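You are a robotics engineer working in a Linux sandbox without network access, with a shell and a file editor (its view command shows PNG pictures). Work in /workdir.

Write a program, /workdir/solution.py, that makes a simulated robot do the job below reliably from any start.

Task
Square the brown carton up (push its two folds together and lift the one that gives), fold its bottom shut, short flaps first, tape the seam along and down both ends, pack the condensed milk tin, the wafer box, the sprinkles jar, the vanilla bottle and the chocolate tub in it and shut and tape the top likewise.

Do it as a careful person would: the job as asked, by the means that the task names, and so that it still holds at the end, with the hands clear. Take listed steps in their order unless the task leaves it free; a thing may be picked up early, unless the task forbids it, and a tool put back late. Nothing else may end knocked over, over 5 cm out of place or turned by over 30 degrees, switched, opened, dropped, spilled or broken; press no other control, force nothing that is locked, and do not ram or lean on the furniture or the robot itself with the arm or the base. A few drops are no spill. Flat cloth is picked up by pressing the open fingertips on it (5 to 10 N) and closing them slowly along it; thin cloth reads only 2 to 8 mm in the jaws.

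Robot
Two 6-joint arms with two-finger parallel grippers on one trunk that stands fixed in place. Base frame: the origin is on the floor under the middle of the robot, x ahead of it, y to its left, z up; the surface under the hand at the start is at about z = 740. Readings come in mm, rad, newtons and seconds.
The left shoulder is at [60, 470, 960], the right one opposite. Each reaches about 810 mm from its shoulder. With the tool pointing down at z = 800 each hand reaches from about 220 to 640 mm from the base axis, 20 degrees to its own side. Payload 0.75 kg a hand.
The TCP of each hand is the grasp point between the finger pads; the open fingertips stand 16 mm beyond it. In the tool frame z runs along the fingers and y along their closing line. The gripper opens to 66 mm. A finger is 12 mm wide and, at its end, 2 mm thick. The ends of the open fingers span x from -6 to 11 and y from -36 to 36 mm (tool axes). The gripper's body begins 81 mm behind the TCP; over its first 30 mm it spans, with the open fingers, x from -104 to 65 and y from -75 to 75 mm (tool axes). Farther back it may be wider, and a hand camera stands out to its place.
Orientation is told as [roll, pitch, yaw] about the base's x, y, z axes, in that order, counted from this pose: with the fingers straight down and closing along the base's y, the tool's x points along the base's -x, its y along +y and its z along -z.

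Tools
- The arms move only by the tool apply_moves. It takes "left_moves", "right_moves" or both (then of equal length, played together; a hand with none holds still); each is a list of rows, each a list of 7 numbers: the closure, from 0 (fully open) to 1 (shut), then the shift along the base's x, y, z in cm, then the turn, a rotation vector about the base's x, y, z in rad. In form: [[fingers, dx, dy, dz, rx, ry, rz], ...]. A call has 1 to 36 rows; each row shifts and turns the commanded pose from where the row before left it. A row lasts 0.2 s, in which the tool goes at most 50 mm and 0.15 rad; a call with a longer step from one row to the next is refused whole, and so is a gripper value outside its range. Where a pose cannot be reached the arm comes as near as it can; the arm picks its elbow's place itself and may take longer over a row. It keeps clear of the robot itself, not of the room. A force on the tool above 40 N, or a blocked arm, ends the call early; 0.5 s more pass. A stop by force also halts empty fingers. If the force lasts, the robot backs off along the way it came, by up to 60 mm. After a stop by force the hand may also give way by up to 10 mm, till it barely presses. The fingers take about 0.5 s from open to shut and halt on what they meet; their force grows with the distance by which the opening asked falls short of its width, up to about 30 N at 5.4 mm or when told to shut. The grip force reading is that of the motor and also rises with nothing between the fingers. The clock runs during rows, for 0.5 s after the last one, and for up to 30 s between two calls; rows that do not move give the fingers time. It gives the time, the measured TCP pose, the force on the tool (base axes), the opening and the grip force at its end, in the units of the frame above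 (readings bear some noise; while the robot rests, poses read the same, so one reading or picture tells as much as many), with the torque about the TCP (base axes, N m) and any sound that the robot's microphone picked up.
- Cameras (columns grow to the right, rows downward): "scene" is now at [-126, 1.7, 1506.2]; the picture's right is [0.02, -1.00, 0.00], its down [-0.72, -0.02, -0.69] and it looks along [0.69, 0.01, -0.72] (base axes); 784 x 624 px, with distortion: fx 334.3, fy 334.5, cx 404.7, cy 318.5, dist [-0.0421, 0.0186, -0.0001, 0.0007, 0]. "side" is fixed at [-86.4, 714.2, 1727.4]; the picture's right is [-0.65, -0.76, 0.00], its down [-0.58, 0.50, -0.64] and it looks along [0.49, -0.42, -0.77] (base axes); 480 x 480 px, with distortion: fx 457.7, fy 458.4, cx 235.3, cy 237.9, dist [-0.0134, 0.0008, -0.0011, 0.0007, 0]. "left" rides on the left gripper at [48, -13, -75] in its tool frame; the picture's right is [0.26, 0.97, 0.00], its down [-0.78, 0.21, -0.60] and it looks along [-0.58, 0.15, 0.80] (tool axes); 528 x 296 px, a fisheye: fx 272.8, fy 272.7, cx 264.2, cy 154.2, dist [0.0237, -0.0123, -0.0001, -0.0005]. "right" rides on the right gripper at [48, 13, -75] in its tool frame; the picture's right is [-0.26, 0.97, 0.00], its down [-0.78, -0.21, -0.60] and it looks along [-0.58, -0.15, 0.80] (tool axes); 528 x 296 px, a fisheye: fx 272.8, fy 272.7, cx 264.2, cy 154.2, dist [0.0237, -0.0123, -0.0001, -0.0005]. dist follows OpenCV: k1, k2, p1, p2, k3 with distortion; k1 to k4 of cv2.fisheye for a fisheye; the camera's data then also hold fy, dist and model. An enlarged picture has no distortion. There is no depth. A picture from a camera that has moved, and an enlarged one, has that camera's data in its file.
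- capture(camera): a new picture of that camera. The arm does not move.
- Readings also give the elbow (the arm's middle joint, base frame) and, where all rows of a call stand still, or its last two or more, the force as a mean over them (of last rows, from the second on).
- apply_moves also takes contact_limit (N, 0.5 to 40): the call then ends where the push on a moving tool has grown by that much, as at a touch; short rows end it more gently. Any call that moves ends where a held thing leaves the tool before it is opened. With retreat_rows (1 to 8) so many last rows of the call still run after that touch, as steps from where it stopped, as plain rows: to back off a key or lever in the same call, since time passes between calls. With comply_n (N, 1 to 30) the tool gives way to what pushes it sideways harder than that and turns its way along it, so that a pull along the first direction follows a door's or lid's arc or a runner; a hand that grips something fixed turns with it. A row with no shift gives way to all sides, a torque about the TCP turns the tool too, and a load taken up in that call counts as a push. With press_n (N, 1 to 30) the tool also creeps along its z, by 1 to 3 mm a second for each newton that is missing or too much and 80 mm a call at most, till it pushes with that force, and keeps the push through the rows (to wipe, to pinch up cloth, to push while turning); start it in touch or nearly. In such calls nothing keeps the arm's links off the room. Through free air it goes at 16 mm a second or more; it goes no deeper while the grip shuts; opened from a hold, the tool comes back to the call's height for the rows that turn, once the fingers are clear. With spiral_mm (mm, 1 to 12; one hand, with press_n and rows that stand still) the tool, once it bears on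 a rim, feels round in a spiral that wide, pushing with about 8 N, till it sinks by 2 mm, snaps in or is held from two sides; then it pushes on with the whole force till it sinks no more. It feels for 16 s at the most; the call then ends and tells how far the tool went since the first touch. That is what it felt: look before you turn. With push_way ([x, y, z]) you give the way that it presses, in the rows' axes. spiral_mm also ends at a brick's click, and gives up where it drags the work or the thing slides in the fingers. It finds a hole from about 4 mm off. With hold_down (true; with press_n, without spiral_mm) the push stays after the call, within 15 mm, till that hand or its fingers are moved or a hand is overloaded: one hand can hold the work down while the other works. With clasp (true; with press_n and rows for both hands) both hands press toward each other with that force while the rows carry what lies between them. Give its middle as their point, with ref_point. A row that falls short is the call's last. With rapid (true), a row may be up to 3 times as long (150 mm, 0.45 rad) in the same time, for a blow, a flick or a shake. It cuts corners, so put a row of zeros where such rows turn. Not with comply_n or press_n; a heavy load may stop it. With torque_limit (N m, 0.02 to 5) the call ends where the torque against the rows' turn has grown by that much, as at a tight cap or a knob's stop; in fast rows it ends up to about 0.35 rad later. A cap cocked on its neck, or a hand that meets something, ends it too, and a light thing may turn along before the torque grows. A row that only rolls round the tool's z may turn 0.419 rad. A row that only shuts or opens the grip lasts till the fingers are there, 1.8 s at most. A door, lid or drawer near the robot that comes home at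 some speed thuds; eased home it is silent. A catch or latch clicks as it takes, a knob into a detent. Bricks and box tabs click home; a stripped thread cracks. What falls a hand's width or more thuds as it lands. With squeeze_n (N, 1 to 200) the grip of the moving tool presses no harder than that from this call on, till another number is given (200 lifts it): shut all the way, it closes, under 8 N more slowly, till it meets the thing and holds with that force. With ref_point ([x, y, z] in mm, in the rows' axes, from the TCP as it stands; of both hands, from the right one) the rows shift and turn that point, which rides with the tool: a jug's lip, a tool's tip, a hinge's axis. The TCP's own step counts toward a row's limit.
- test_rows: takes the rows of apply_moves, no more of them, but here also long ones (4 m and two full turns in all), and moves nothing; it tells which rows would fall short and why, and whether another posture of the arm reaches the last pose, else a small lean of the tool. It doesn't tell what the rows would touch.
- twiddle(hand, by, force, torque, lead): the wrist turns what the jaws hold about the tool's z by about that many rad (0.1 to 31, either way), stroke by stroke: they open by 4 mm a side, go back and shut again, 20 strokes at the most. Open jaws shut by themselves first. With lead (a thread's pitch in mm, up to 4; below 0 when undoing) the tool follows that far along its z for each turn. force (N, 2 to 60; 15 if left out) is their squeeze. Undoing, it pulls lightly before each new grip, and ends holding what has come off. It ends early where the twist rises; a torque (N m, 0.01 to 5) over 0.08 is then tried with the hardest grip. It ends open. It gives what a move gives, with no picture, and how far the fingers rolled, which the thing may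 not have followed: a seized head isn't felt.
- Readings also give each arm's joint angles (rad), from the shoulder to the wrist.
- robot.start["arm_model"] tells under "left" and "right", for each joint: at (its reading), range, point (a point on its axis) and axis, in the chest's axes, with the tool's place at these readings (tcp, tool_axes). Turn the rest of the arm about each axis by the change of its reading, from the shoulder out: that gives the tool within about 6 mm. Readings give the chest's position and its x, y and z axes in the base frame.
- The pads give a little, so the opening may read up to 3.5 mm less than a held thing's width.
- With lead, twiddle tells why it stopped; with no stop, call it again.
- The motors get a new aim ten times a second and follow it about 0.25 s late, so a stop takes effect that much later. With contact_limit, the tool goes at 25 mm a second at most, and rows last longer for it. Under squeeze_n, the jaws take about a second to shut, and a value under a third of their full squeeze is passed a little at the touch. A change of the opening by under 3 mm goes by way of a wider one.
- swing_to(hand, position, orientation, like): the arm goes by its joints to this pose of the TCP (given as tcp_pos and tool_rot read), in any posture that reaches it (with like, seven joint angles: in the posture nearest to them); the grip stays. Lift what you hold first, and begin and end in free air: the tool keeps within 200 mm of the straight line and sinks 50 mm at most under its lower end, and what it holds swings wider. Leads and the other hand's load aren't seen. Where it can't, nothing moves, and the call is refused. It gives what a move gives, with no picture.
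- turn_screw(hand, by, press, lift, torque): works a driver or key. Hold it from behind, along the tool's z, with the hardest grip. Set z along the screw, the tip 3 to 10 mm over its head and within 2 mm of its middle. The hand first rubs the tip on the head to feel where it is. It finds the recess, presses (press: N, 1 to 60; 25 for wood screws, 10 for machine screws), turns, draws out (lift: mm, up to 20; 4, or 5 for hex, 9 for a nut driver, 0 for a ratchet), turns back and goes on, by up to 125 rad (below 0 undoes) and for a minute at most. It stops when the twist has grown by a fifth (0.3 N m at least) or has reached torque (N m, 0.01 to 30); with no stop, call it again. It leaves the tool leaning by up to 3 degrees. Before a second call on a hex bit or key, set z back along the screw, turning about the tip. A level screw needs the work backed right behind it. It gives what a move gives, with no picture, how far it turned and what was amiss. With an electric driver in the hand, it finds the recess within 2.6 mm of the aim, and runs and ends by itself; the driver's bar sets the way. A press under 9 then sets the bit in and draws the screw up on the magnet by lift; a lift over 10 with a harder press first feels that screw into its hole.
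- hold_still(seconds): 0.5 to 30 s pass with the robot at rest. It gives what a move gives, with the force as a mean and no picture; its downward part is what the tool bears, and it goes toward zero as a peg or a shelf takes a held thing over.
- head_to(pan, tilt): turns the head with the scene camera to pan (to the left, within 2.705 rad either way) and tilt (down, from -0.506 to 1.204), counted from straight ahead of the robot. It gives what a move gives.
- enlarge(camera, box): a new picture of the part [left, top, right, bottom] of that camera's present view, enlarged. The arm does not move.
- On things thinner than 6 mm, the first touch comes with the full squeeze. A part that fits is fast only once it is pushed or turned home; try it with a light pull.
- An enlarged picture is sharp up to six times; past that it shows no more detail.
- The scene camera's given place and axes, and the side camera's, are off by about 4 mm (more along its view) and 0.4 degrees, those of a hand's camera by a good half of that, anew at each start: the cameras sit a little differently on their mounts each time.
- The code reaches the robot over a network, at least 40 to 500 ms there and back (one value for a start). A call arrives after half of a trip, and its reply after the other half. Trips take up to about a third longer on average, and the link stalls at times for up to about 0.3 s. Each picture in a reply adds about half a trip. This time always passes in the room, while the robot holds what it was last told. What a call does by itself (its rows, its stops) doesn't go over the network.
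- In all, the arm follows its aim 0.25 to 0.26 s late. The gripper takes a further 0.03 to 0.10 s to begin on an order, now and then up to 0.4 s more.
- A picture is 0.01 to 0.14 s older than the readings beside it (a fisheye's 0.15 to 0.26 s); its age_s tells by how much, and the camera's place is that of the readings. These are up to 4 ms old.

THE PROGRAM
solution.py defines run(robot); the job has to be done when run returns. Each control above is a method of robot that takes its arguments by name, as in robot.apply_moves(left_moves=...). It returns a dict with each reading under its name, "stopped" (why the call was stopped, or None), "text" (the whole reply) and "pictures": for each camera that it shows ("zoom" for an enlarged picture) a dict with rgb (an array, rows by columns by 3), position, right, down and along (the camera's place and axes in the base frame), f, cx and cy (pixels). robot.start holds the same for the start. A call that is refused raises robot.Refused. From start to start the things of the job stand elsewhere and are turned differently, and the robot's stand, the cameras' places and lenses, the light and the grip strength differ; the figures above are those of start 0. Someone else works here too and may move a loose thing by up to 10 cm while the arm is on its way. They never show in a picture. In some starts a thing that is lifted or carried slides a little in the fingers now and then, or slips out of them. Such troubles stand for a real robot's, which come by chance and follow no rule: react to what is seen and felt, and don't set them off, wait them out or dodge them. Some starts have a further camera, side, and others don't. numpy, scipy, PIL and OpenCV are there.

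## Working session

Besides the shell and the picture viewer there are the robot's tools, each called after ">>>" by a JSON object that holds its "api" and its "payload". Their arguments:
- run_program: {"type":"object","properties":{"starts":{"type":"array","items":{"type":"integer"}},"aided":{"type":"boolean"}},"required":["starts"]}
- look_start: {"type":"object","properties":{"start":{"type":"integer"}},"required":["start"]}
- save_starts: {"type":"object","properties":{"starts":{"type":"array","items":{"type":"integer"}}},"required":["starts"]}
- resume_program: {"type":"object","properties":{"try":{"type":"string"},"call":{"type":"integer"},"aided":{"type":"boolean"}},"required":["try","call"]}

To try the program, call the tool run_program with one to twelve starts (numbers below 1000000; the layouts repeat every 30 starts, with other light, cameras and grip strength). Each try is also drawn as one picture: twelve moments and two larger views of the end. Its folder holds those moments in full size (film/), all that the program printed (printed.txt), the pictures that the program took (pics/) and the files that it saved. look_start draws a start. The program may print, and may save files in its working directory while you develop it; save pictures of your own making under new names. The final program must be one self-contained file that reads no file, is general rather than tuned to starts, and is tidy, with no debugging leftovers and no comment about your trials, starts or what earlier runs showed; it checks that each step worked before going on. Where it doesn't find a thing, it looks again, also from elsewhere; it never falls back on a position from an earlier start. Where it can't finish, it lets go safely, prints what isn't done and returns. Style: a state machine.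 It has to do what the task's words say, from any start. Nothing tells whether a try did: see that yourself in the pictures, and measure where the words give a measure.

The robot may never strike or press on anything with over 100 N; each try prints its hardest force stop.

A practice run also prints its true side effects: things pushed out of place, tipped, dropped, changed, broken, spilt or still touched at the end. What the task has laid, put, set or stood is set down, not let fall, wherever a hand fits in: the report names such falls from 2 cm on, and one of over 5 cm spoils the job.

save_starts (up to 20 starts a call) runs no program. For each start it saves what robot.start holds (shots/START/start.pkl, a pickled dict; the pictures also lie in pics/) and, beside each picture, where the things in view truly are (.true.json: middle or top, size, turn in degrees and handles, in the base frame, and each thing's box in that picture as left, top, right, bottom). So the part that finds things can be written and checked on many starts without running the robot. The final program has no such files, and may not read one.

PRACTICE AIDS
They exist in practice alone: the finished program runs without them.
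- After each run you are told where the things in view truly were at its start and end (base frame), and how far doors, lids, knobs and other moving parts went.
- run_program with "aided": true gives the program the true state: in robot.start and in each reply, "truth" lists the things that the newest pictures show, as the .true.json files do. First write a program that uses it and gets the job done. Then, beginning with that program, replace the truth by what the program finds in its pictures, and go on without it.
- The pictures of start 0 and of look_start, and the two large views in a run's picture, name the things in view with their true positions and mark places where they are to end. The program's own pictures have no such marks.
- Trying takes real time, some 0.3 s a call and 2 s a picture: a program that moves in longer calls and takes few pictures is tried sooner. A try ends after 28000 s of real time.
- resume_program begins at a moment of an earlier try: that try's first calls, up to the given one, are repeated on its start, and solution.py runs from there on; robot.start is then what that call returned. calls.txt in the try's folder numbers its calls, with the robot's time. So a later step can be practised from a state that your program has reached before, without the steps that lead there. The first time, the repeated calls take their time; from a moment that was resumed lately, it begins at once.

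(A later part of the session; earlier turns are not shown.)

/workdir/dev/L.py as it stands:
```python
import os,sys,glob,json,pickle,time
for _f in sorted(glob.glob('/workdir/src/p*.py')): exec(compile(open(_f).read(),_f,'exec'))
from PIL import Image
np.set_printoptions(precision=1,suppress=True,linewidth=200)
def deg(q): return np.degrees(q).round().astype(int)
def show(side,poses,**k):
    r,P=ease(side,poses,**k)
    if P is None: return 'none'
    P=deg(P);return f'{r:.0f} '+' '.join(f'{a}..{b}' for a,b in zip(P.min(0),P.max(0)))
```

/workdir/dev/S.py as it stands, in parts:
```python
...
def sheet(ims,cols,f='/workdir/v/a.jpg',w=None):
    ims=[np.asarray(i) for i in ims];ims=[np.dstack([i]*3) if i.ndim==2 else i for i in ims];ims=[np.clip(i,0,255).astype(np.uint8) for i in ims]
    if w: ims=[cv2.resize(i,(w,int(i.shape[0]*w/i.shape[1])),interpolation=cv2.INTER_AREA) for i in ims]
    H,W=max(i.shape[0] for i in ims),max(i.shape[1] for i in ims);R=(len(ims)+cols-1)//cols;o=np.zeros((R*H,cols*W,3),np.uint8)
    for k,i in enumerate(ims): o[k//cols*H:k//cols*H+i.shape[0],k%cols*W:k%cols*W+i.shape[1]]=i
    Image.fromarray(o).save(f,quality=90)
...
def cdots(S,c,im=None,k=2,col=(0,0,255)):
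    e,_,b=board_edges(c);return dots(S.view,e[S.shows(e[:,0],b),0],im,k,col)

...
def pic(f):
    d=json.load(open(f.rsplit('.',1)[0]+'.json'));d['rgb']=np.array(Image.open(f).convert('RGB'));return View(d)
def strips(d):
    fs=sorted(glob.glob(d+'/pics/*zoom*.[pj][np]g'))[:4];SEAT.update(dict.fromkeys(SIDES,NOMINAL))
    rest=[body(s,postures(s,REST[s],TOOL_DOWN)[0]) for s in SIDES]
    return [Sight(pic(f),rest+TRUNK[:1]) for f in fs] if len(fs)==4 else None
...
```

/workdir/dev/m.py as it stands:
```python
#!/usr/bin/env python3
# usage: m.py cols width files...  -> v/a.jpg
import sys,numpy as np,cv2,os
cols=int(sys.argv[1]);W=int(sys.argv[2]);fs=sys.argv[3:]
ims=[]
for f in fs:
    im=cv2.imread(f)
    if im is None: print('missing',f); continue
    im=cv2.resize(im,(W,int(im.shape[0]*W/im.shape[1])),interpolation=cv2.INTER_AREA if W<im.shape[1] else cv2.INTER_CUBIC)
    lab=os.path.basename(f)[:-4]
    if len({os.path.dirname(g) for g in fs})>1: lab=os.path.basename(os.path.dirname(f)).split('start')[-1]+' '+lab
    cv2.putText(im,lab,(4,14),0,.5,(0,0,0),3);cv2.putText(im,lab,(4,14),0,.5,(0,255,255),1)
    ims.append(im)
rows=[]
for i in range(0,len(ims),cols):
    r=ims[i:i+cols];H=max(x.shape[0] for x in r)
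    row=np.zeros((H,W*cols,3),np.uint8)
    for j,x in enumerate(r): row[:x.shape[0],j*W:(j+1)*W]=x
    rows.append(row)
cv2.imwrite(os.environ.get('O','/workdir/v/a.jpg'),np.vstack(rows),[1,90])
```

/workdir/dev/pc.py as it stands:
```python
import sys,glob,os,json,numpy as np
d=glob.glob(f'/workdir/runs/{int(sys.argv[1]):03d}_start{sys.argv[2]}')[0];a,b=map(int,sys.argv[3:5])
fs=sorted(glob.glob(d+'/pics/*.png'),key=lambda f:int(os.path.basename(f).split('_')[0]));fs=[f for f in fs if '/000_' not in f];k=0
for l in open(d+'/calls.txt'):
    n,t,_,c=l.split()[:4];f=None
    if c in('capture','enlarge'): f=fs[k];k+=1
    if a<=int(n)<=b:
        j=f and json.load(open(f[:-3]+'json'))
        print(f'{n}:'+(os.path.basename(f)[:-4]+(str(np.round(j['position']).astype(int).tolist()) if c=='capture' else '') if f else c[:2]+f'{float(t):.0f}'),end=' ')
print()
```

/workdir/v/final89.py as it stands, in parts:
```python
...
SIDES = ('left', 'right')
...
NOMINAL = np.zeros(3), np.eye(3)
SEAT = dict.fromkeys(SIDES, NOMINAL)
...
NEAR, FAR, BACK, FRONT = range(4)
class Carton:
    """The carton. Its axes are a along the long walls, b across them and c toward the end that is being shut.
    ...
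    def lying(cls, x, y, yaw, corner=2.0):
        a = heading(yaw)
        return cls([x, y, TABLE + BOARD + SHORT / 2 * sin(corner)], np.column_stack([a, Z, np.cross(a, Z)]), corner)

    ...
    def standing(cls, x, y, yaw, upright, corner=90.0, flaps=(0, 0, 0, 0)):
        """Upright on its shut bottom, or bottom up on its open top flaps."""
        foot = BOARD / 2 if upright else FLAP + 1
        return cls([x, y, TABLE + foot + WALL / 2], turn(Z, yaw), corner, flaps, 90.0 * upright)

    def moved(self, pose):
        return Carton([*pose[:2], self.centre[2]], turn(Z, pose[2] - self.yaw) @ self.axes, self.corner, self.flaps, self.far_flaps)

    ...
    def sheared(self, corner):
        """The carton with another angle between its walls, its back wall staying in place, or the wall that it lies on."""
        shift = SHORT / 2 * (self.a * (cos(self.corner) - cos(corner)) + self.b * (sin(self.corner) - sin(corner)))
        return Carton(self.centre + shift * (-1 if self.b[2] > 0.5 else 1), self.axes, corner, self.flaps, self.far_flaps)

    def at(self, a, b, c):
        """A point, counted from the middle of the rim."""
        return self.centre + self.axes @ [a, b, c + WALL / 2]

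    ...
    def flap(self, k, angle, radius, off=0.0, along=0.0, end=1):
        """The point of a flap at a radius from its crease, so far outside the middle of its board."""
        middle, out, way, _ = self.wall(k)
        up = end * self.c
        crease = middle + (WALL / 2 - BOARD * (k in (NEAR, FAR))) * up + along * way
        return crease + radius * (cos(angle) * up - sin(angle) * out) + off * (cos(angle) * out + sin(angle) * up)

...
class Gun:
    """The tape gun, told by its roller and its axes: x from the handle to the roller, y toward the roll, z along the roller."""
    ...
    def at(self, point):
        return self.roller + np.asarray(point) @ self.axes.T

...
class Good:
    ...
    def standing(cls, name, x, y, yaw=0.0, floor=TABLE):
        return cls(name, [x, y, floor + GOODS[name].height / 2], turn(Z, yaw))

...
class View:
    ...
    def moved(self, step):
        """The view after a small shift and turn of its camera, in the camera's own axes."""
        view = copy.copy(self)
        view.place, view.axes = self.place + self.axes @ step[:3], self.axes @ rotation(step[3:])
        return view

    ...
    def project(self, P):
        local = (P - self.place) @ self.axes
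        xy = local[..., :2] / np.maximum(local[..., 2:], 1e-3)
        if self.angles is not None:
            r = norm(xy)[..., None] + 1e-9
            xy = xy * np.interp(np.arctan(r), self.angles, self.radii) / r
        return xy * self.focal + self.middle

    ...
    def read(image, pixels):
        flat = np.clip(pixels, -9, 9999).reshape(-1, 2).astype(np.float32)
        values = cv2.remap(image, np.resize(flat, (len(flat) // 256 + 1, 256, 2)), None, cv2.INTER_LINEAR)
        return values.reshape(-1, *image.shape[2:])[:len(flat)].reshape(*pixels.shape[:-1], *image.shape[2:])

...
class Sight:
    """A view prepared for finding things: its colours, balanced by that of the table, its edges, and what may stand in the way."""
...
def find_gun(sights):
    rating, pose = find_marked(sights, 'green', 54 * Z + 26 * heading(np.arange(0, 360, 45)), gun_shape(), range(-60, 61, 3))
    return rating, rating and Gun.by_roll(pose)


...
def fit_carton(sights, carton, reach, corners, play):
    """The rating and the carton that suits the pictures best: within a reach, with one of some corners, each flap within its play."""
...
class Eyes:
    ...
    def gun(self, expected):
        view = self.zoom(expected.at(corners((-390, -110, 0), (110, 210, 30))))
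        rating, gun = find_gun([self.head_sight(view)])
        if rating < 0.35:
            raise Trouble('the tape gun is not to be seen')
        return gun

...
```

```bash
cd /workdir; cat src/p3b.py
```

```text
# ---------------------------------------------------------------- finding things

# The tones of the table: lightness, red against green and green against blue, all as logarithms.
WOOD = np.float32([0.0, 0.22, 0.33])


def lines(ends, spacing):
    """Points along straight lines, and their directions."""
    found = []
    for a, b in np.array(ends, float):
        n = max(int(norm(b - a) / spacing), 1)
        found += [(a + (k + 0.5) / n * (b - a), unit(b - a)) for k in range(n)]
    return np.array(found)


def arc(centre, radius, span=180, spacing=7):
    """Points along a level circle, so far to both sides of the x axis, and their directions."""
    n = int(np.radians(2 * span) * radius / spacing)
    angles = (np.arange(n) + 0.5) / n * 2 * span - span
    return np.stack([centre + radius * heading(angles), heading(angles + 90)], 1)


def ring(points):
    return list(zip(points, np.roll(points, 1, 0)))


def drum(centre, radius, half, eye):
    """The edges that an eye sees of a cylinder along the z axis."""
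    ray = eye - centre
    span, R = np.degrees(np.arccos(min(radius / norm(ray * LEVEL), 0.9))), turn(Z, bearing(ray))
    rims = [arc(s * half * Z, radius, 180 if s * ray[2] > half else span, 4) for s in (1, -1)]
    sides = lines([(radius * heading(s * span) - half * Z, radius * heading(s * span) + half * Z) for s in (1, -1)], 4)
    return np.vstack(rims + [sides]) @ R.T + [centre, 0 * Z]


class Sight:
    """A view prepared for finding things: its colours, balanced by that of the table, its edges, and what may stand in the way."""

    def __init__(self, view, screens):
        self.view, self.screens = view, screens
        logs = np.log(blur(view.rgb.astype(np.float32), 1.3 if view.angles is None else 0.8) + 10)
        light, red, yellow = logs.mean(-1), logs[..., 0] - logs[..., 1], logs[..., 1] - logs[..., 2]
        wooden = (red > 0.05) & (red < 0.4) & (yellow > 0.15) & (yellow < 0.55)
        wooden |= not wooden.any()
        self.tones = np.dstack([light, red, yellow])
        self.tones += WOOD - np.median(self.tones[wooden], 0)
        self.warmth = np.percentile(self.tones[wooden][:, 1:].sum(1), 80)
        features = np.dstack([light, 3 * (red - 0.6 * yellow), yellow]) * np.float32(60)
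        dx, dy = (cv2.Sobel(features, -1, *order, scale=1 / 8) for order in ((1, 0), (0, 1)))
        xx, yy, xy = (dx * dx).sum(-1), (dy * dy).sum(-1), (dx * dy).sum(-1)
        energy = xx + yy + 1e-6
        crest = (energy / cv2.dilate(energy, np.ones((3, 3), np.uint8))) ** 2
        self.edges = np.dstack([yy - xx, -2 * xy]) * (crest / (energy + 2.5 * np.median(energy) + 0.1))[..., None]
        self.blurred, self.masks = {}, {}

    def shows(self, P, more=()):
        pixels = self.view.project(P)
        seen = ((pixels > 2) & (pixels < self.view.size - 3)).all(-1)
        for screen in (*more, *self.screens):
            seen[seen] = ~screen.hides(self.view.place, P[seen])
        return seen

    def colour(self, name):
        """Which pixels have a colour; None stands for any."""
        if name not in self.masks:
            self.masks = {name: np.float32(self.colours()[name] if name else np.ones(self.view.size[::-1]))}
        return self.masks[name]

    def colours(self):
        light, red, yellow = np.moveaxis(self.tones, -1, 0)
        glaring = self.view.rgb[..., 0] > 243
        return {'silver': (light > -0.5) & (abs(red - 0.01) < 0.1) & (abs(yellow - 0.05) < 0.15),
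                'black': (light < (-0.35 if self.view.angles is None else 0.4)) & (abs(red - 0.03) < 0.13) & (abs(yellow - 0.03) < 0.17),
                'blue': (red < -0.15) & (yellow < -0.08),
                'green': (red < -0.15) & (yellow > 0.1),
                'lime': (light > -0.5) & (red < 0.04) & (yellow > 0.2),
                'wood': (light > -0.8) & (red < 0.45) & (yellow > 0.12) & (yellow < 0.58)
                & ((red > 0.05 + 0.25 * yellow) & (red + yellow > 0.52 * self.warmth) | glaring),
                'pink': (red > 0.17) & (yellow < 0.02),
                'yellow': (light > -0.35) & (yellow - red > 0.3) & (red > -0.08)}

    def agreement(self, pixels, ways, sigma):
        """How well the picture's edges, blurred over so many pixels, run along given directions at given pixels."""
        level = int(np.clip(np.round(2 * np.log2(sigma)), 0, 7))
        if level not in self.blurred:
            self.blurred[level] = np.int16(blur(self.edges, 2 ** (level / 2)) * np.float32(1000 * np.hypot(1, 2 ** (level / 2))))
        field, (u, v) = self.view.read(self.blurred[level], pixels) / 1000, np.moveaxis(unit(ways + 1e-9), -1, 0)
        return np.clip(field[..., 0] * (u * u - v * v) + field[..., 1] * 2 * u * v, -0.2, 1.1)

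    def match(self, shape, poses, reach):
        """How well the edges of a shape, which may be off by a reach, are seen at each of some poses (x, y, yaw) on the table."""
        places = poses * LEVEL + TABLE * Z
        return self.match_in_space(shape, places, turn(Z, poses[:, 2]), reach * self.view.scale(places.mean(0) + shape[:, 0].mean(0)))

    def match_in_space(self, shape, places, axes, sigma):
        if len(places) > 500:
            return np.concatenate([self.match_in_space(shape, places[k:k + 500], axes[k:k + 500], sigma) for k in range(0, len(places), 500)])
        R = np.swapaxes(axes, 1, 2)
        P = places[:, None] + shape[:, 0] @ R
        pixels = self.view.project(P)
        ways = self.view.project(P + shape[:, 1] @ R) - pixels
        weights = norm(ways) + 1e-6
        return (self.agreement(pixels, ways, sigma) * weights).sum(1) / weights.sum(1)


def grid(*axes):
    return np.stack(np.meshgrid(*axes, indexing='ij'), -1).reshape(-1, len(axes)).astype(float)


def climb(rate, pose, step, twist):
    """The best pose nearby and its rating, sought in ever finer steps; twist is the turn that goes with a shift of 1 mm."""
    steps = grid(range(-2, 3), range(-2, 3), range(-2, 3) if twist else [0]) * [1, 1, twist]
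    while True:
        ratings = rate(pose + step * steps, step)
        pose, step = pose + step * steps[ratings.argmax()], step / 2
        if step < 0.3:
            return ratings.max(), pose


def peaks(poses, ratings, number, apart):
    """The best poses that lie apart from each other."""
    found, ratings = [], ratings.copy()
    while len(found) < number and ratings.max() > 0:
        found.append(poses[ratings.argmax()])
        ratings[norm((poses - found[-1]) * LEVEL) < apart] = 0
    return found


def tinted(sights, colour, points, poses):
    """For poses of a thing: the share of some of its points that are seen in a colour, and how much of them each sight shows."""
    P = (poses * LEVEL + TABLE * Z)[:, None] + points @ np.swapaxes(turn(Z, poses[:, 2]), 1, 2)
    seen = np.array([sight.shows(P[:, 0]) for sight in sights]) * [[1.0 + (sight.view.angles is None)] for sight in sights]
    shares = [sight.view.sample(sight.colour(colour), P)[0].mean(1) for sight in sights]
    return (shares * seen).sum(0) / (seen.sum(0) + 0.3), seen


def good_shape(kind):
    """The edges of a good; a round one faces the camera with its x axis."""
    top, (lid, thick) = kind.height * Z, kind.lid
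    if not kind.radius:
        feet = np.array([[1, 1, 0], [1, -1, 0], [-1, -1, 0], [-1, 1, 0]]) * [*kind.half, 0]
        return np.vstack([lines(ring(feet + top), 6), lines(list(zip(feet, feet + top)), 16)])
    shoulder = top - (thick + 2.5 * (kind.radius - lid)) * Z
    sides = [(s * lid * Y + top, s * lid * Y + top - thick * Z) for s in (1, -1)] + [(s * kind.radius * Y, s * kind.radius * Y + shoulder) for s in (1, -1)]
    return np.vstack([arc(top, lid, spacing=4), arc(top - thick * Z, lid, 70), arc(0 * Z, kind.radius, 60, 12), lines(sides, 10)])


def find_upright(sights, kind, spots):
    """The best rating and pose of a standing thing among some spots of the table."""
    shape, star = good_shape(kind), np.vstack([0 * X, heading(np.arange(0, 360, 60))])
    top, beside = kind.height * Z + 0.7 * kind.lid[0] * star, kind.height * Z + (kind.lid[0] + 16) * star
    best = 0.0, 0 * Z
    for spot in peaks(spots, tinted(sights, kind.colour, top, spots)[0] - 0.8 * tinted(sights, kind.colour, beside, spots)[0] - 0.1, 8, 18):
        seen = tinted(sights, kind.colour, top, spot[None])[1][:, 0]

        def rate(poses, reach):
            total = 0
            for sight, weight in zip(sights, seen):
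                if weight:
                    facing = np.column_stack([poses[:, :2], bearing((sight.view.place - poses).T)])
                    total += weight * sight.match(shape, facing if kind.radius else poses, reach)
            return total / seen.sum()

        span = np.arange(-12, 13, 2 if kind.radius else 3)
        poses = spot + grid(span, span, [0] if kind.radius else range(0, 180, 9))
        ratings = rate(poses, 1.3 if kind.radius else 2.5) * tinted(sights, kind.colour, top, poses)[0]
        for start in peaks(poses, ratings - 0.6 * ratings.max(), 3, 6):
            rating, pose = climb(rate, start, 1.3, 0 if kind.radius else 2)
            rating *= tinted(sights, kind.colour, top, pose[None])[0][0]
            if rating > best[0]:
                best = rating, pose
    return best


def find_good(sights, name, spots, floor=TABLE):
    """The best rating and place of a standing good. At a single spot its edges alone count, as its lid may glare."""
    kind = GOODS[name]
    rating, pose = find_upright(sights, kind._replace(height=kind.height + floor - TABLE, colour=kind.colour if len(spots) > 1 else None), spots)
    return rating, Good.standing(name, *pose, floor)


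def find_fallen(sights, name, spots, floor=TABLE):
    """The best rating and place of a good that lies on its side."""
    kind, found = GOODS[name], []
    if not kind.radius:
        for (wide, high), roll in ((kind.half, 90), (kind.half[::-1], 0)):
            rating, pose = find_upright(sights, kind._replace(half=(kind.height / 2, wide), height=2 * high + floor - TABLE, lid=(wide, 0)), spots)
            found.append((rating, Good(name, [*pose[:2], floor + high], turn(Z, pose[2]) @ turn(Y, 90) @ turn(Z, roll))))
        return max(found, key=lambda choice: choice[0])
    (lid, thick), top, middle = kind.lid, kind.height / 2, (kind.radius + floor - TABLE) * Z
    neck = thick + 2.5 * (kind.radius - lid)
    marks = middle + (top - thick / 2) * X + lid * np.array([lean(Y, 180 + angle) for angle in (-25, 0, 25)])

    def rate(poses, reach):
        share, seen = tinted(sights, kind.colour, marks, poses)
        axes, total = turn(Z, poses[:, 2].mean()) @ turn(Y, 90), 0
        for sight, weight in zip(sights, seen):
            eye = (sight.view.place - poses.mean(0) * LEVEL - TABLE * Z - middle) @ axes
            shape = np.vstack([drum(-neck / 2 * Z, kind.radius, top - neck / 2, eye), drum((top - thick / 2) * Z, lid, thick / 2, eye)])
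            if weight.any():
                total = total + weight * sight.match(shape[::2] @ turn(Y, -90) + [middle, 0 * Z], poses, reach)
        return (0.6 + 0.4 * share) * total / (seen.sum(0) + 0.3)

    rounds = [spots + yaw * Z for yaw in range(0, 360, 12)]
    for pose in peaks(np.vstack(rounds), np.concatenate([rate(poses, 3) for poses in rounds]) + 1, 6, 6):
        found += [climb(rate, pose + yaw * Z, 2, 2) for yaw in (0, 180)]
    rating, pose = max(found, key=lambda choice: choice[0])
    return rating, Good(name, [*pose[:2], floor + kind.radius], turn(Z, pose[2]) @ turn(Y, 90))


def find_marked(sights, colour, marks, shape, yaws):
    """The best rating and pose of a thing whose origin and some more marks show in a colour."""
    spots, best = grid(range(220, 720, 6), range(-700, 200, 6), [0]), (0.0, None)
    for spot in peaks(spots, tinted(sights, colour, marks, spots)[0] - 0.25, 90, 30):
        sight = max(sights, key=lambda sight: sight.shows(spot + TABLE * Z + 150 * heading(np.arange(0, 360, 10))).sum())
        poses = spot + grid(range(-15, 16, 5), range(-15, 16, 5), yaws)
        found = climb(lambda poses, reach: sight.match(shape, poses, reach), poses[sight.match(shape, poses, 4).argmax()], 2.5, 0.4)
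        best = max(best, found, key=lambda choice: choice[0])
    return best


def gun_shape():
    """The edges of the lying tape gun, counted from the middle of its roll."""
    hub, tail = 54 * Z, [((-295, 25, z), (-295, 43, z)) for z in (15, 44)]
    handle = np.array([((-288, y, z), (-172, y, z)) for y, z in ((24, 44), (45, 17))] + tail) - Gun.ROLL
    return np.vstack([arc(hub, Gun.ROLL_RADIUS), arc(hub, 38), arc(56 * Z - Gun.ROLL, 12, spacing=4), lines(handle, 7)])


def find_gun(sights):
    rating, pose = find_marked(sights, 'green', 54 * Z + 26 * heading(np.arange(0, 360, 45)), gun_shape(), range(-60, 61, 3))
    return rating, rating and Gun.by_roll(pose)


def fit_held_gun(sights, p, R):
    """How the gun sits in the hand that stands at a pose: the rating, and the roller's place in tool axes with the angle of the hold."""
    def poses(slips):
        axes = R @ Gun.hold(48).T @ Rotation.from_rotvec(slips[:, 3:] / [70, 190, 190]).as_matrix()
        return p + np.einsum('nij,nj->ni', axes, slips[:, :3] - Gun.HANDLE), axes

    def rate(slips, reach):
        (places, axes), total = poses(slips), 0
        for sight in sights:
            eye = (sight.view.place - places.mean(0)) @ axes.mean(0)
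            for shape in (drum(0 * Z, 12.5, 25, eye), drum(Gun.ROLL, Gun.ROLL_RADIUS, 24.5, eye)):
                total += sight.match_in_space(shape, places, axes, reach * sight.view.scale(places.mean(0))) / (2 * len(sights))
        return total

    slips = grid(range(-20, 21, 4), [0], [0], [0], range(-60, 61, 4), (-4, 0, 4))
    steps = grid(*[(-1, 0, 1)] * 6)
    steps[:, 4:] += steps[:, [2, 1]] * [1, -1]
    for reach in (4, 3, 3, 2, 2, 1, 1, 0.5):
        ratings = rate(slips, reach)
        best = slips[ratings.argmax()]
        slips = best + 0.7 * reach * steps
    place = poses(best[None])[0]
    return ratings.max(), ((place[0] - p) @ R, 48 + np.degrees(best[4] / 190))


def find_flat_carton(sights):
    """Finds the flat carton by the avocado printed on it and by its outline."""
    logo = 85 * X
    outer = [[-102, -130, 7], [50, -130, 12], [251, -130, 12], [251, 130, 12], [50, 130, 12], [-102, 130, 7]]
    shape = lines(ring(outer - logo) + [([50, 58 * s, 12] - logo, [50, 130 * s, 12] - logo) for s in (1, -1)], 10)
    rating, pose = find_marked(sights, 'lime', 12 * Z + 13 * heading(np.arange(0, 360, 45)), shape, range(-150, -29, 2))
    return rating, rating and Carton.lying(*(pose + turn(Z, pose[2]) @ (SHORT / 2 * X - logo))[:2], pose[2])


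def board_edges(carton):
    """Points along the edges of all boards of a carton, their directions, and the number of each one's board."""
    square = np.array([[1, 1, 1], [-1, 1, 1], [-1, -1, 1], [1, -1, 1]]) * [9, 5, 1]
    local = lines(ring(square) + ring(square * [1, 1, -1]), 1) / [[9, 5, 1], [1, 1, 1]]
    boards = carton.solids()
    edges = [np.stack([board.centre + local[:, 0] * board.half @ board.axes.T, local[:, 1] @ board.axes.T], 1) for board in boards]
    return np.vstack(edges), np.repeat(range(len(boards)), len(local)), boards


def fit_carton(sights, carton, reach, corners, play):
    """The rating and the carton that suits the pictures best: within a reach, with one of some corners, each flap within its play."""
    def shapes(carton, boards):
        edges, numbers, solids = board_edges(carton)
        edges = edges[np.isin(numbers, boards)]
        local = (edges - [carton.centre * LEVEL + TABLE * Z, 0 * Z]) @ turn(Z, carton.yaw)
        return [local[sight.shows(edges[:, 0], solids)] for sight in sights]

    def rate(found, poses, reach):
        return sum((len(shape) * (sight.match(shape, poses, reach) - 0.08) for sight, shape in zip(sights, found) if len(shape)), np.zeros(len(poses)))

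    def shifted(carton, boards, reach):
        found, step = shapes(carton, boards), min(reach / 2, 4) if reach < 50 else 6
        span = np.arange(-reach, reach + 1, step)
        poses = carton.pose + grid(span, span, span[abs(span) < 8 * step] / 2)
        rating, pose = climb(lambda poses, reach: rate(found, poses, reach), poses[rate([shape[::3] for shape in found], poses, step).argmax()], step / 2, 0.5)
        return rating, carton.moved(pose)

    def bent(carton, k, angles, reach):
        choices = [carton.folded({k: angle}) for angle in angles]
        return max(choices, key=lambda one: rate(shapes(one, [4 + k]), one.pose[None], reach)[0] - 0.05 * abs(one.flaps[k] - carton.flaps[k]))

    sure = [k for k in range(12) if not 4 <= k < 8 or play[k - 4] < 12]
    carton = max((shifted(carton.sheared(corner), sure, reach) for corner in corners), key=lambda choice: choice[0])[1]
    for k in np.flatnonzero(play):
        carton = bent(carton, k, carton.flaps[k] + np.arange(-play[k], play[k] + 1, 2.5), 1.5)
    corners = [corner for corner in carton.corner + np.arange(-3, 3.1, 1.5) if min(corners) <= corner <= max(corners)]
    rating, carton = max((shifted(carton.sheared(corner), range(12), 3) for corner in corners), key=lambda choice: choice[0])
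    return 0.08 + rating / max(sum(map(len, shapes(carton, range(12)))), 1), carton


def shows_tape(sight, line, across):
    """Tells whether, all along a line, the colour is warmer than that of the bare board to its sides."""
    warmth = {b: sight.view.sample(sight.tones, line + b * across)[0][:, 1:].sum(1) for b in (-45, -8, 8, 45)}
    more = (warmth[-8] + warmth[8] - warmth[-45] - warmth[45]) / 2
    print('   tape seen', '%.2f' % more.min(), (100 * more[-5:]).astype(int), sight.shows(line).mean().round(2))  #D
    return bool((more > 0.2).all())


def large(mask, area):
    """The parts of a mask that are larger than an area."""
    labels = ndimage.label(mask, np.ones((3, 3)))[0]
    return mask & (np.bincount(labels.ravel()) > area)[labels]


class Room:
    """How high everything else on the table stands. Space is free where a camera sees the bare table through it.

    What stands at the back, where no camera looks from behind, is taken to be tall and to lean back like a leaflet."""

    CELL, LOW = 6.0, np.array([190.0, -720.0, TABLE + 3])

    def __init__(self, sights, flat, known):
        cells = np.moveaxis(np.indices((99, 214, 21)), 0, -1) * self.CELL + self.LOW
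        bare, covered = np.zeros((2, *cells.shape[:3]), np.float32)
        for sight in sights:
            sight.blurred.clear()
            votes = self.votes(sight, flat, known)
            votes = np.array([sight.view.sample(votes, row)[0] for row in cells])
            bare += votes[..., 0]
            covered += votes[..., 1]
        vacant = np.min([solid.distance(cells[..., 3, :]) for solid in known], 0) < 8
        footprint = ndimage.binary_fill_holes(ndimage.binary_closing((covered[..., 1] > 0.5 + 1.5 * bare[..., 1]) & ~vacant, iterations=2))
        footprint = large(ndimage.binary_opening(footprint & ~vacant, iterations=2), 40)
        taken = (bare < 0.5 + 0.1 * covered) & (covered > 0.5)
        standing = np.logical_and.accumulate(taken | (cells[..., 2] < TABLE + 36), -1) & footprint[..., None]
        overhang = taken & (covered > 3.5) & (ndimage.binary_dilation(footprint, iterations=2) & ~vacant)[..., None]
        self.height = self.CELL * ((standing | overhang) * np.arange(1, 22)).max(-1)
        self.height[footprint & np.roll(footprint, 5, 0) & (cells[..., 0, 0] > 660)] = 330
        labels = ndimage.label(footprint)[0]
        behind = footprint & ~np.isin(labels, labels[:55])
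        self.height = np.where(ndimage.binary_dilation(behind, iterations=2), np.minimum(2.1 * self.CELL * np.cumsum(behind, 0), 330), self.height)
        edge = np.flatnonzero(np.r_[True, (bare[1:17, :, 0] < 0.5).mean(1) > 0.4])[-1] + 1
        footprint[:edge], self.height[:edge + 3] = True, 0
        self.elbow_room = self.CELL * (ndimage.distance_transform_edt(~footprint) - 0.5)
        self.field = self.CELL * (ndimage.distance_transform_edt(self.CELL * np.arange(70) >= self.height[..., None]).astype(np.float32) - 0.5)

    @staticmethod
    def votes(sight, flat, known):
        """For each pixel: whether it shows the bare table, and whether it shows something unknown."""
        def full(mask):
            return cv2.resize(mask.astype(np.uint8), light.shape[::-1], interpolation=cv2.INTER_NEAREST) > 0

        view, light = sight.view, np.ascontiguousarray(sight.tones[..., 0])
        ground = view.on_level(2 * np.indices(view.size // 2).T + 0.5, TABLE)
        rough = cv2.morphologyEx(light, cv2.MORPH_GRADIENT, np.ones((5, 5), np.uint8)) > 0.13
        bare = large((sight.colour('wood') > 0) & ~ndimage.binary_dilation(rough, iterations=2), 60) | full(flat.hides(view.place, ground))
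        counts = full(sight.shows(ground, known))
        if view.angles is not None:
            counts &= ~ndimage.binary_dilation(light < -1.0, iterations=6)
        return np.dstack([counts & bare, counts & ~bare & full(ground[..., 0] > 225)]).astype(np.float32)

    def distance(self, P):
        return ndimage.map_coordinates(self.field, np.moveaxis((P - self.LOW) / self.CELL, -1, 0), order=1, mode='nearest')

    def bare_around(self, P):
        """How far around some points the table is bare."""
        return ndimage.map_coordinates(self.elbow_room, ((np.atleast_2d(P) - self.LOW) / self.CELL).T[:2], order=1)

    def solids(self):
        return [self]
```

```bash
cd /workdir; sed -n 1,110p src/p2.py
```

```text
# ---------------------------------------------------------------- the things

LONG, SHORT, WALL, FLAP, BOARD = 200.0, 150.0, 111.0, 75.0, 3.5
FLOOR = TABLE + 2 * BOARD
NEAR, FAR, BACK, FRONT = range(4)


class Carton:
    """The carton. Its axes are a along the long walls, b across them and c toward the end that is being shut.

    The corner is the angle between its walls. A flap's angle counts inward from the plane of its wall."""

    def __init__(self, centre, axes, corner=90.0, flaps=(0, 0, 0, 0), far_flaps=0.0):
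        self.centre, self.axes, self.corner = np.array(centre, float), axes, corner
        self.flaps, self.far_flaps = np.array(flaps, float), far_flaps
        self.a, self.b, self.c = axes.T
        self.yaw = bearing(self.a)
        self.pose = np.r_[self.centre[:2], self.yaw]

    @classmethod
    def lying(cls, x, y, yaw, corner=2.0):
        a = heading(yaw)
        return cls([x, y, TABLE + BOARD + SHORT / 2 * sin(corner)], np.column_stack([a, Z, np.cross(a, Z)]), corner)

    @classmethod
    def standing(cls, x, y, yaw, upright, corner=90.0, flaps=(0, 0, 0, 0)):
        """Upright on its shut bottom, or bottom up on its open top flaps."""
        foot = BOARD / 2 if upright else FLAP + 1
        return cls([x, y, TABLE + foot + WALL / 2], turn(Z, yaw), corner, flaps, 90.0 * upright)

    def moved(self, pose):
        return Carton([*pose[:2], self.centre[2]], turn(Z, pose[2] - self.yaw) @ self.axes, self.corner, self.flaps, self.far_flaps)

    def folded(self, angles):
        return Carton(self.centre, self.axes, self.corner, [angles.get(k, self.flaps[k]) for k in range(4)], self.far_flaps)

    def sheared(self, corner):
        """The carton with another angle between its walls, its back wall staying in place, or the wall that it lies on."""
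        shift = SHORT / 2 * (self.a * (cos(self.corner) - cos(corner)) + self.b * (sin(self.corner) - sin(corner)))
        return Carton(self.centre + shift * (-1 if self.b[2] > 0.5 else 1), self.axes, corner, self.flaps, self.far_flaps)

    def at(self, a, b, c):
        """A point, counted from the middle of the rim."""
        return self.centre + self.axes @ [a, b, c + WALL / 2]

    def wall(self, k):
        """The middle of a wall's board, its outward normal, its direction and its half length."""
        across = self.a * cos(self.corner) + self.b * sin(self.corner)
        sign = 1 if k in (FAR, BACK) else -1
        if k in (NEAR, FAR):
            out = sign * np.cross(across, self.c)
            return self.centre + sign * LONG / 2 * self.a + BOARD / 2 * out, out, across, SHORT / 2
        return self.centre + sign * (SHORT / 2 * across + BOARD / 2 * self.b), sign * self.b, self.a, LONG / 2

    def flap(self, k, angle, radius, off=0.0, along=0.0, end=1):
        """The point of a flap at a radius from its crease, so far outside the middle of its board."""
        middle, out, way, _ = self.wall(k)
        up = end * self.c
        crease = middle + (WALL / 2 - BOARD * (k in (NEAR, FAR))) * up + along * way
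        return crease + radius * (cos(angle) * up - sin(angle) * out) + off * (cos(angle) * out + sin(angle) * up)

    def solids(self):
        """The four walls, the four flaps at the end in hand and the four at the other end; the third axis of each is its normal."""
        walls, flaps = [], {1: [], -1: []}
        for k in range(4):
            middle, out, way, half = self.wall(k)
            height = WALL / 2 - BOARD * (k in (NEAR, FAR))
            walls.append(Solid(middle, [half + 1.5, height, BOARD / 2], np.column_stack([way, self.c, out])))
            for end, angle in ((1, self.flaps[k]), (-1, self.far_flaps)):
                centre = self.flap(k, angle, FLAP / 2, end=end)
                axes = [way] + [self.flap(k, angle, FLAP / 2 + r, 1 - r, end=end) - centre for r in (1, 0)]
                flaps[end].append(Solid(centre, [half - 3, FLAP / 2, BOARD / 2], np.column_stack(axes)))
        return walls + flaps[1] + flaps[-1]


class Gun:
    """The tape gun, told by its roller and its axes: x from the handle to the roller, y toward the roll, z along the roller."""

    ROLL, ROLL_RADIUS, HALF_WIDTH = np.array([-104.5, 60.0, 0.0]), 53.0, 29.0
    HANDLE = np.array([-190.0, 34.0, 0.0])
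    WEIGHT, WEIGHT_AT = 3.7, np.array([-125.0, 45.0, 0.0])
    BALLS = np.array([[0, 5, 0, 32], [-50, 20, 0, 36], [-104.5, 60, 0, 58], [-235, 34, 0, 20], [-280, 34, 0, 20]], float)

    def __init__(self, x, y, yaw):
        self.roller, self.yaw, self.axes = np.array([x, y, TABLE + self.HALF_WIDTH]), yaw, turn(Z, yaw)

    @classmethod
    def by_roll(cls, pose):
        return cls(*(pose - turn(Z, pose[2]) @ cls.ROLL)[:2], pose[2])

    def at(self, point):
        return self.roller + np.asarray(point) @ self.axes.T

    def solids(self):
        return [Solid(self.at(self.ROLL), [0, 0, self.HALF_WIDTH], radius=self.ROLL_RADIUS),
                Solid(self.at([-30, 10, 0]), [42, 22, self.HALF_WIDTH], self.axes),
                Solid(self.at([-215, 34, 0]), [80, 11, 17], self.axes)]

    @staticmethod
    def hold(angle):
        """Tool axes on the handle, in the gun's axes, with the hand leaning over the tail."""
        return turn(Y, -angle) @ TOOL_DOWN @ turn(Z, 180)


# Half sizes of the flat sides, radius, height, width in the jaws, how far below the top it is gripped,
# radius and height of the lid, colour of the top, weight, and the place (a, b, turn) in the carton.
Kind = namedtuple('Kind', 'half radius height width depth lid colour weight slot')
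GOODS = {
```

```bash
cd /workdir; cat > /tmp/t145.py <<'E'
exec(open('/workdir/dev/S.py').read())
SEAT.update(dict.fromkeys(SIDES,NOMINAL))
d='/workdir/runs/089_start145'
ss=strips(d); r,gun=find_gun(ss); roll=gun.at(Gun.ROLL)[1]; y=max(roll+225,-170); place=(381-y/8,y); print('gun',r,roll,place)
flat=Carton.lying(438,max(roll+255,-240),-94)
S0=Sight(pic(d+'/pics/139_zoom.png'),[])
r,tube=fit_carton([S0],Carton.lying(*(flat.centre+8*flat.a)[:2],flat.yaw,38),28,range(2,71,4),[0]*4);print(r,tube.pose,tube.corner)
S=Sight(pic(d+'/pics/148_zoom.png'),[])
t=Carton.standing(*place,-46,False);t=t.moved(t.pose+[-14,3,0]);print('target',t.pose,t.sheared(tube.corner).pose)
ims=[cdots(S0,tube,k=1)]
for reach,cs,play in ((16,tube.corner+np.array([-1,1,3]),7.5),(32,tube.corner+np.array([-1,1,3]),7.5),(32,range(24,50,2),7.5)):
    r,c=fit_carton([S],t,reach,cs,[play]*4);print(reach,r,c.pose,c.corner,c.flaps,c.sheared(90).pose);ims.append(cdots(S,c,k=1))
sheet(ims,2)
E
python3 /tmp/t145.py
```

```text
gun 0.6448950552795638 -354.25 (np.float64(397.15625), np.float64(-129.25))
0.3730324810566985 [455.3 -96.9 -91.4] 36.5
target [ 383.2 -126.2  -46. ] [363.1 -61.8 -46. ]
16 0.1312532200522717 [358.4 -37.1 -56.5] 38.5 [ 0. -5. -5.  0.] [ 367.2 -101.7  -56.5]
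32 0.16201364139540458 [333.6 -22.9 -48.4] 37.0 [ 0.   7.5 -5.   2.5] [351.  -87.5 -48.4]
32 0.19096315094522942 [367.3 -34.3 -47.8] 24.0 [0.  0.  0.  7.5] [ 380.4 -114.9  -47.8]
```

View /workdir/v/a.jpg

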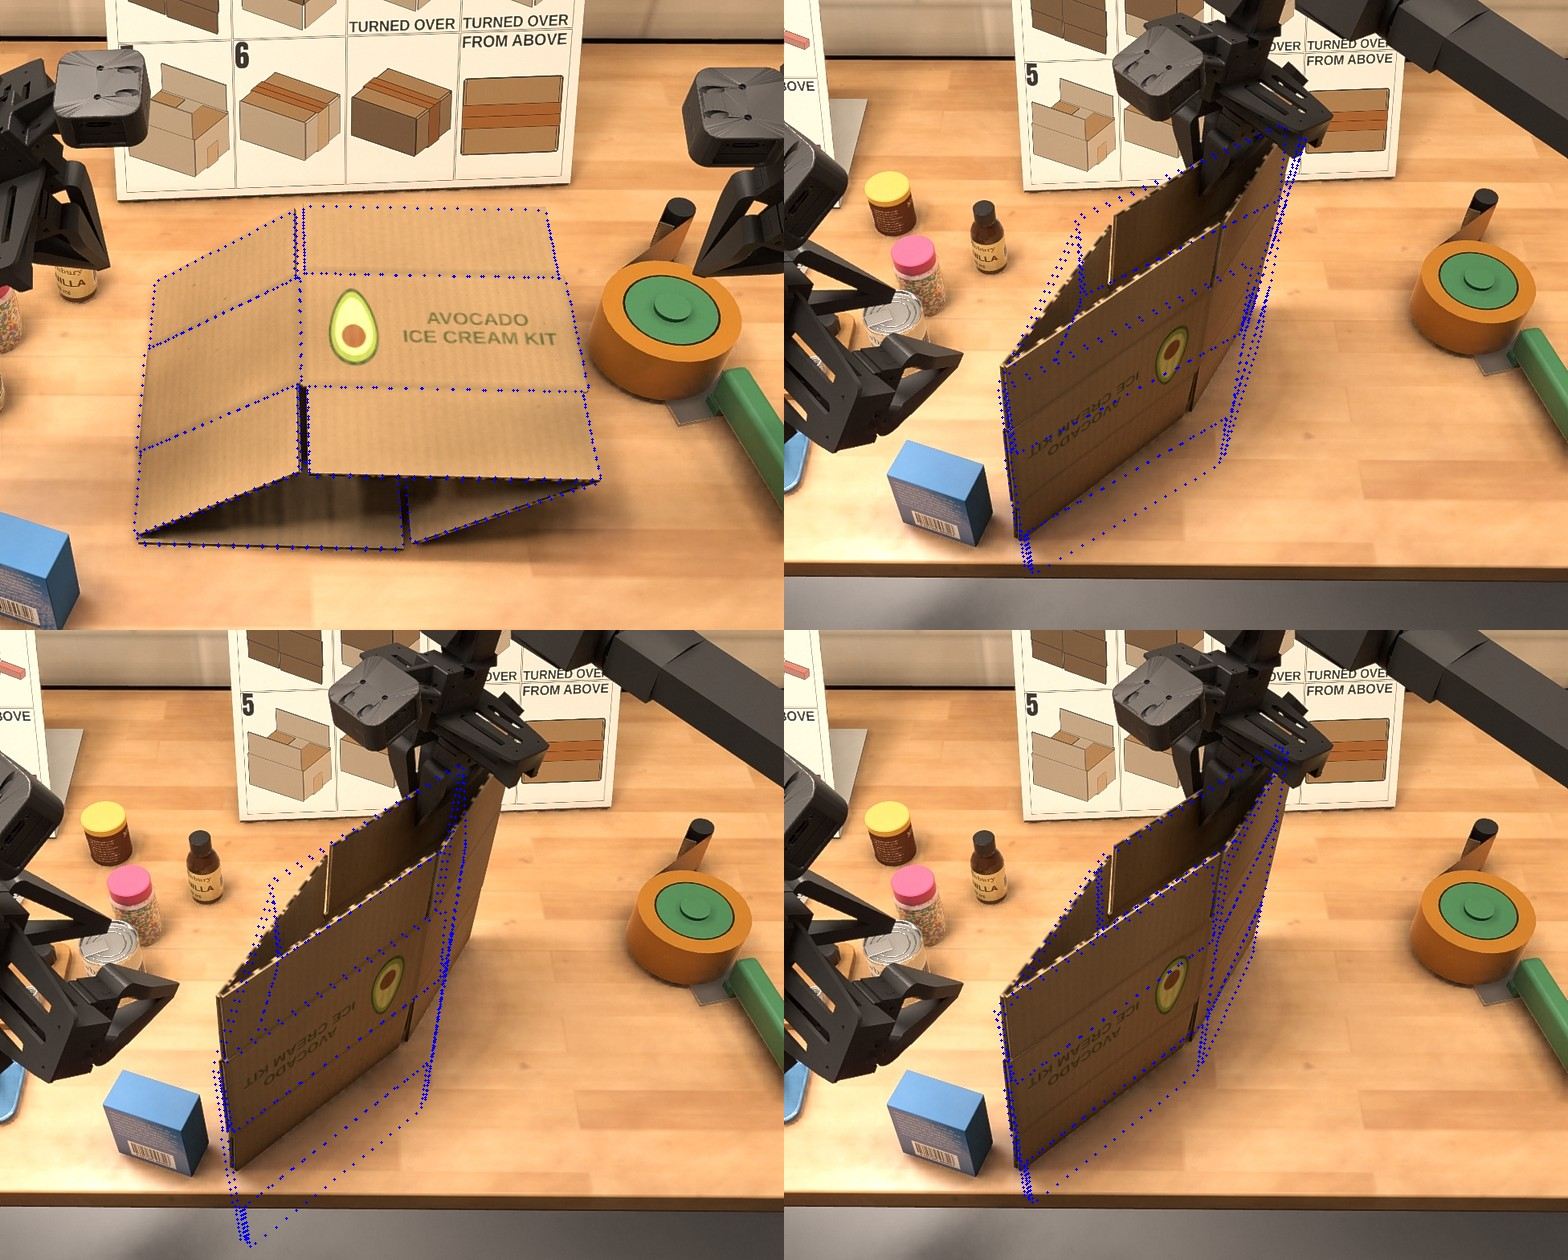

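```bash
cd /workdir; cat > /tmp/t145b.py <<'E'
exec(open('/workdir/dev/S.py').read())
from scipy.optimize import least_squares
SEAT.update(dict.fromkeys(SIDES,NOMINAL))
d='/workdir/runs/089_start145'
S=Sight(pic(d+'/pics/148_zoom.png'),[]);v=S.view;print(v.size)
t=Carton.standing(383.2,-126.2,-46,False).sheared(36)
k=v.size[0]/640
px=np.array([[818-640,298],[985-640,198],[1050-640,115],[910-640,176],[830-640,440],[972-640,338]])*k
def model(x):
    return Carton(t.centre+x[:3],Rotation.from_rotvec(np.radians(x[3:6])).as_matrix()@t.axes,x[6])
def pts(c):
    return np.array([c.flap(FRONT,0,75,0,-100),c.flap(FRONT,0,75,0,100),c.flap(FAR,0,75,0,75),c.flap(NEAR,0,75,0,75),c.flap(FRONT,0,75,0,-100,-1),c.flap(FRONT,0,75,0,100,-1)])
r=least_squares(lambda x:((v.project(pts(model(x)))-px)*np.array([1,1,.3,1,1,1])[:,None]).ravel(),[0,0,0,0,0,0,36])
c=model(r.x);print(r.x,r.fun,'tilt a,b,c',r.x[3:6]@t.axes);print(pts(c));print([c.flap(k,0,75,0,s*100,-1)[2] for k in (BACK,FRONT) for s in (-1,1)])
sheet([cdots(S,c,k=1),pic('/workdir/runs/089_start144/pics/'+sorted(f for f in os.listdir('/workdir/runs/089_start144/pics') if f.endswith('zoom.png'))[0]).rgb][:1],1)
E
python3 /tmp/t145b.py; cat runs/089_start145/pics/148_zoom.json | head -c 600; for s in 144 146 147; do python3 dev/pc.py 89 $s 60 175; echo; done
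```

```text
[784 630]
[ 49.3  25.4 -36.7   1.5  -1.5  -5.   20.4] [-1.6 -1.8  8.7 -9.5  2.8 -4.5 -6.2 13.6  2.6 -4.8 -4.7  4.2] tilt a,b,c [ 2.1 -0.  -5. ]
[[ 280.1   75.9  964.4]
 [ 406.1  -79.5  964.1]
 [ 535.7 -156.2  962.3]
 [ 411.6    2.2  962.7]
 [ 287.3   82.2  703.6]
 [ 413.3  -73.1  703.3]]
[np.float64(705.4209292594896), np.float64(705.1302638509139), np.float64(703.5770579878933), np.float64(703.2863925793176)]
{"position": [-130.7, 0.1, 1499.0], "right": [0.0013, -1.0, 0.0], "down": [-0.7834, -0.001, -0.6215], "along": [0.6215, 0.0008, -0.7834], "f": 984.8, "cx": 326.3, "cy": 348.2, "age_s": 0.027}60:071_zoom 61:072_zoom 62:074_zoom 63:075_zoom 64:ap111 65:ho112 66:079_left[379, 111, 926] 67:ap114 68:ap116 69:ap117 70:ho118 71:085_left[377, 108, 892] 72:ap119 73:ap121 74:ap122 75:ap124 76:ap126 77:ap128 78:ap131 79:094_zoom 80:095_zoom 81:096_zoom 82:ap138 83:ho140 84:100_left[549, 145, 943] 85:ap142 86:ap143 87:ap144 88:ho146 89:105_left[547, 147, 910] 90:ap147 91:ap150 92:ap151 93:ap152 94:ap154 95:ap155 96:ap159 97:115_zoom 98:116_zoom 99:117_zoom 100:ap166 101:ap169 102:121_zoom 103:ap171 104:ap173 105:ap174 106:ap176 107:127_zoom 108:ap180 109:ap182 110:130_zoom 111:ap185 112:ap188 113:ap190 114:135_zoom 115:ap194 116:ap197 117:ap199 118:140_zoom 119:ap205 120:ap208 121:ap210 122:ap212 123:ap216 124:ap218 125:148_zoom 126:ap220 127:ap227 128:ap229 129:153_zoom 130:ap232 131:ap233 132:ap236 133:ap241 134:ap243 135:160_zoom 136:ap245 137:ap246 138:ap248 139:ap250 140:166_zoom 141:ap252 142:ap254 143:169_zoom 144:ap256 145:ap258 146:ap259 147:ap266 148:175_zoom 149:ap270 150:ap272 151:ap275 152:ap276 153:ap278 154:182_zoom 155:ap280 156:ap284 157:ap287 158:186_zoom 159:ap290 160:ap292 161:190_zoom 162:191_zoom 163:ap298 164:sw300 165:ap301 166:ho302 167:196_right[403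, -415, 921] 168:ap303 169:ap305 170:ap307 171:ap309 172:ho311 173:203_right[405, -417, 921] 174:204_zoom 175:ap313 

60:075_zoom 61:076_zoom 62:078_zoom 63:079_zoom 64:ap137 65:ho138 66:083_right[551, -142, 904] 67:ap142 68:ap144 69:ap145 70:ho146 71:089_right[557, -117, 879] 72:090_zoom 73:ap152 74:ap153 75:ap155 76:ap157 77:ap159 78:ap165 79:099_zoom 80:100_zoom 81:101_zoom 82:ap174 83:ho175 84:105_left[302, 65, 931] 85:ap178 86:ap180 87:ap181 88:ho183 89:110_left[301, 64, 895] 90:ap185 91:ap188 92:ap189 93:ap191 94:ap193 95:ap194 96:ap198 97:120_zoom 98:121_zoom 99:122_zoom 100:ap207 101:ho208 102:126_left[194, 29, 936] 103:ap211 104:ap213 105:ap214 106:ho216 107:131_left[192, 27, 900] 108:ap218 109:ap222 110:ap223 111:ap224 112:ap226 113:ap228 114:ap230 115:140_zoom 116:141_zoom 117:142_zoom 118:ap239 119:ho240 120:146_left[441, 40, 938] 121:ap243 122:ap245 123:ap246 124:ho248 125:152_left[442, 38, 906] 126:ap250 127:ap254 128:ap255 129:ap257 130:ap259 131:ap260 132:ap264 133:161_zoom 134:162_zoom 135:163_zoom 136:ap272 137:ap277 138:166_zoom 139:ap279 140:ap281 141:ap284 142:ap286 143:172_zoom 144:ap291 145:ap293 146:175_zoom 147:ap297 148:ap300 149:ap303 150:180_zoom 151:ap308 152:ap310 153:ap313 154:185_zoom 155:ap319 156:ap323 157:ap326 158:ap327 159:ap332 160:ap334 161:193_zoom 162:ap337 163:ap344 164:ap347 165:197_zoom 166:ap351 167:ap352 168:ap356 169:ap362 170:ap364 171:204_zoom 172:ap366 173:ap368 174:ap370 175:ap372 

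60:075_zoom 61:076_zoom 62:078_zoom 63:079_zoom 64:ap134 65:ap138 66:083_zoom 67:ap141 68:ap142 69:ap146 70:ap148 71:089_zoom 72:ap153 73:ap155 74:093_zoom 75:ap159 76:ap163 77:ap165 78:098_zoom 79:ap170 80:ap172 81:ap175 82:103_zoom 83:ap181 84:ap185 85:ap187 86:ap189 87:ap194 88:ap196 89:112_zoom 90:ap199 91:ap205 92:ap208 93:117_zoom 94:ap212 95:ap214 96:ap218 97:ap223 98:ap225 99:124_zoom 100:ap227 101:ap229 102:ap230 103:ap233 104:129_zoom 105:ap236 106:ap238 107:133_zoom 108:ap241 109:ap243 110:ap244 111:ap251 112:139_zoom 113:ap256 114:ap257 115:ap261 116:ap262 117:ap264 118:145_zoom 119:ap267 120:ap271 121:ap274 122:150_zoom 123:ap278 124:ap281 125:154_zoom 126:155_zoom 127:ap287 128:sw289 129:ap290 130:ho292 131:160_right[392, -505, 922] 132:ap293 133:ap296 134:ap298 135:ap300 136:ho302 137:167_right[390, -504, 921] 138:168_zoom 139:ap306 140:ap308 141:ap315 142:ho316 143:175_left[291, -61, 962] 144:176_zoom 145:ap320 146:ap325 147:ap329 148:ap333 149:ap335 150:ap336 151:ap340 152:ap342 153:ap343 154:ap349 155:ap354 156:ap357 157:ap361 158:ap362 159:ap367 160:ap372 161:sw374 162:ap375 163:ap378 164:ap379 165:ap382 166:ap383 167:ho385 168:203_right[392, -506, 922] 169:204_zoom 170:205_zoom 171:sw389 172:ap392 173:ho394 174:210_right[552, -360, 1021] 175:ap403 
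```

View /workdir/v/a.jpg

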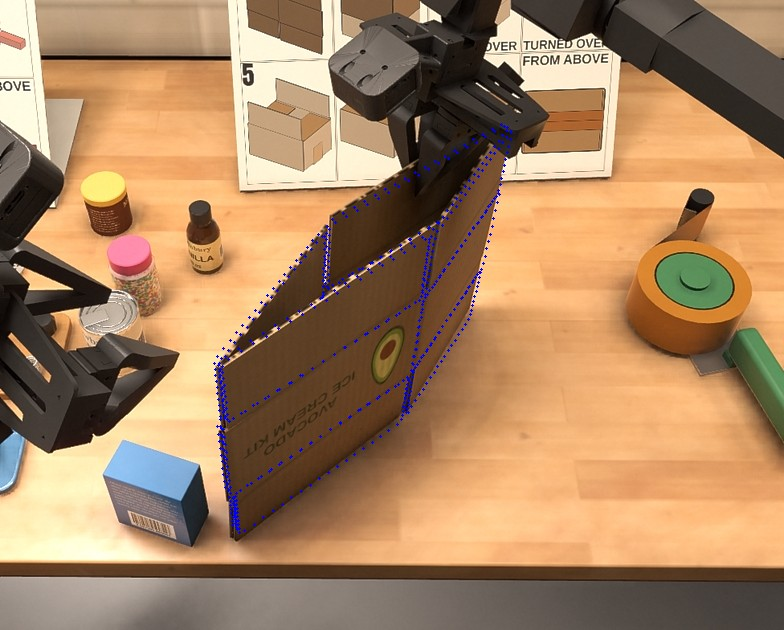

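```bash
cd /workdir; python3 dev/m.py 2 700 runs/089_start145/pics/148_zoom.png runs/089_start144/pics/148_zoom.png runs/089_start147/pics/112_zoom.png runs/089_start145/pics/159_zoom.png
```

```text
(no output)
```

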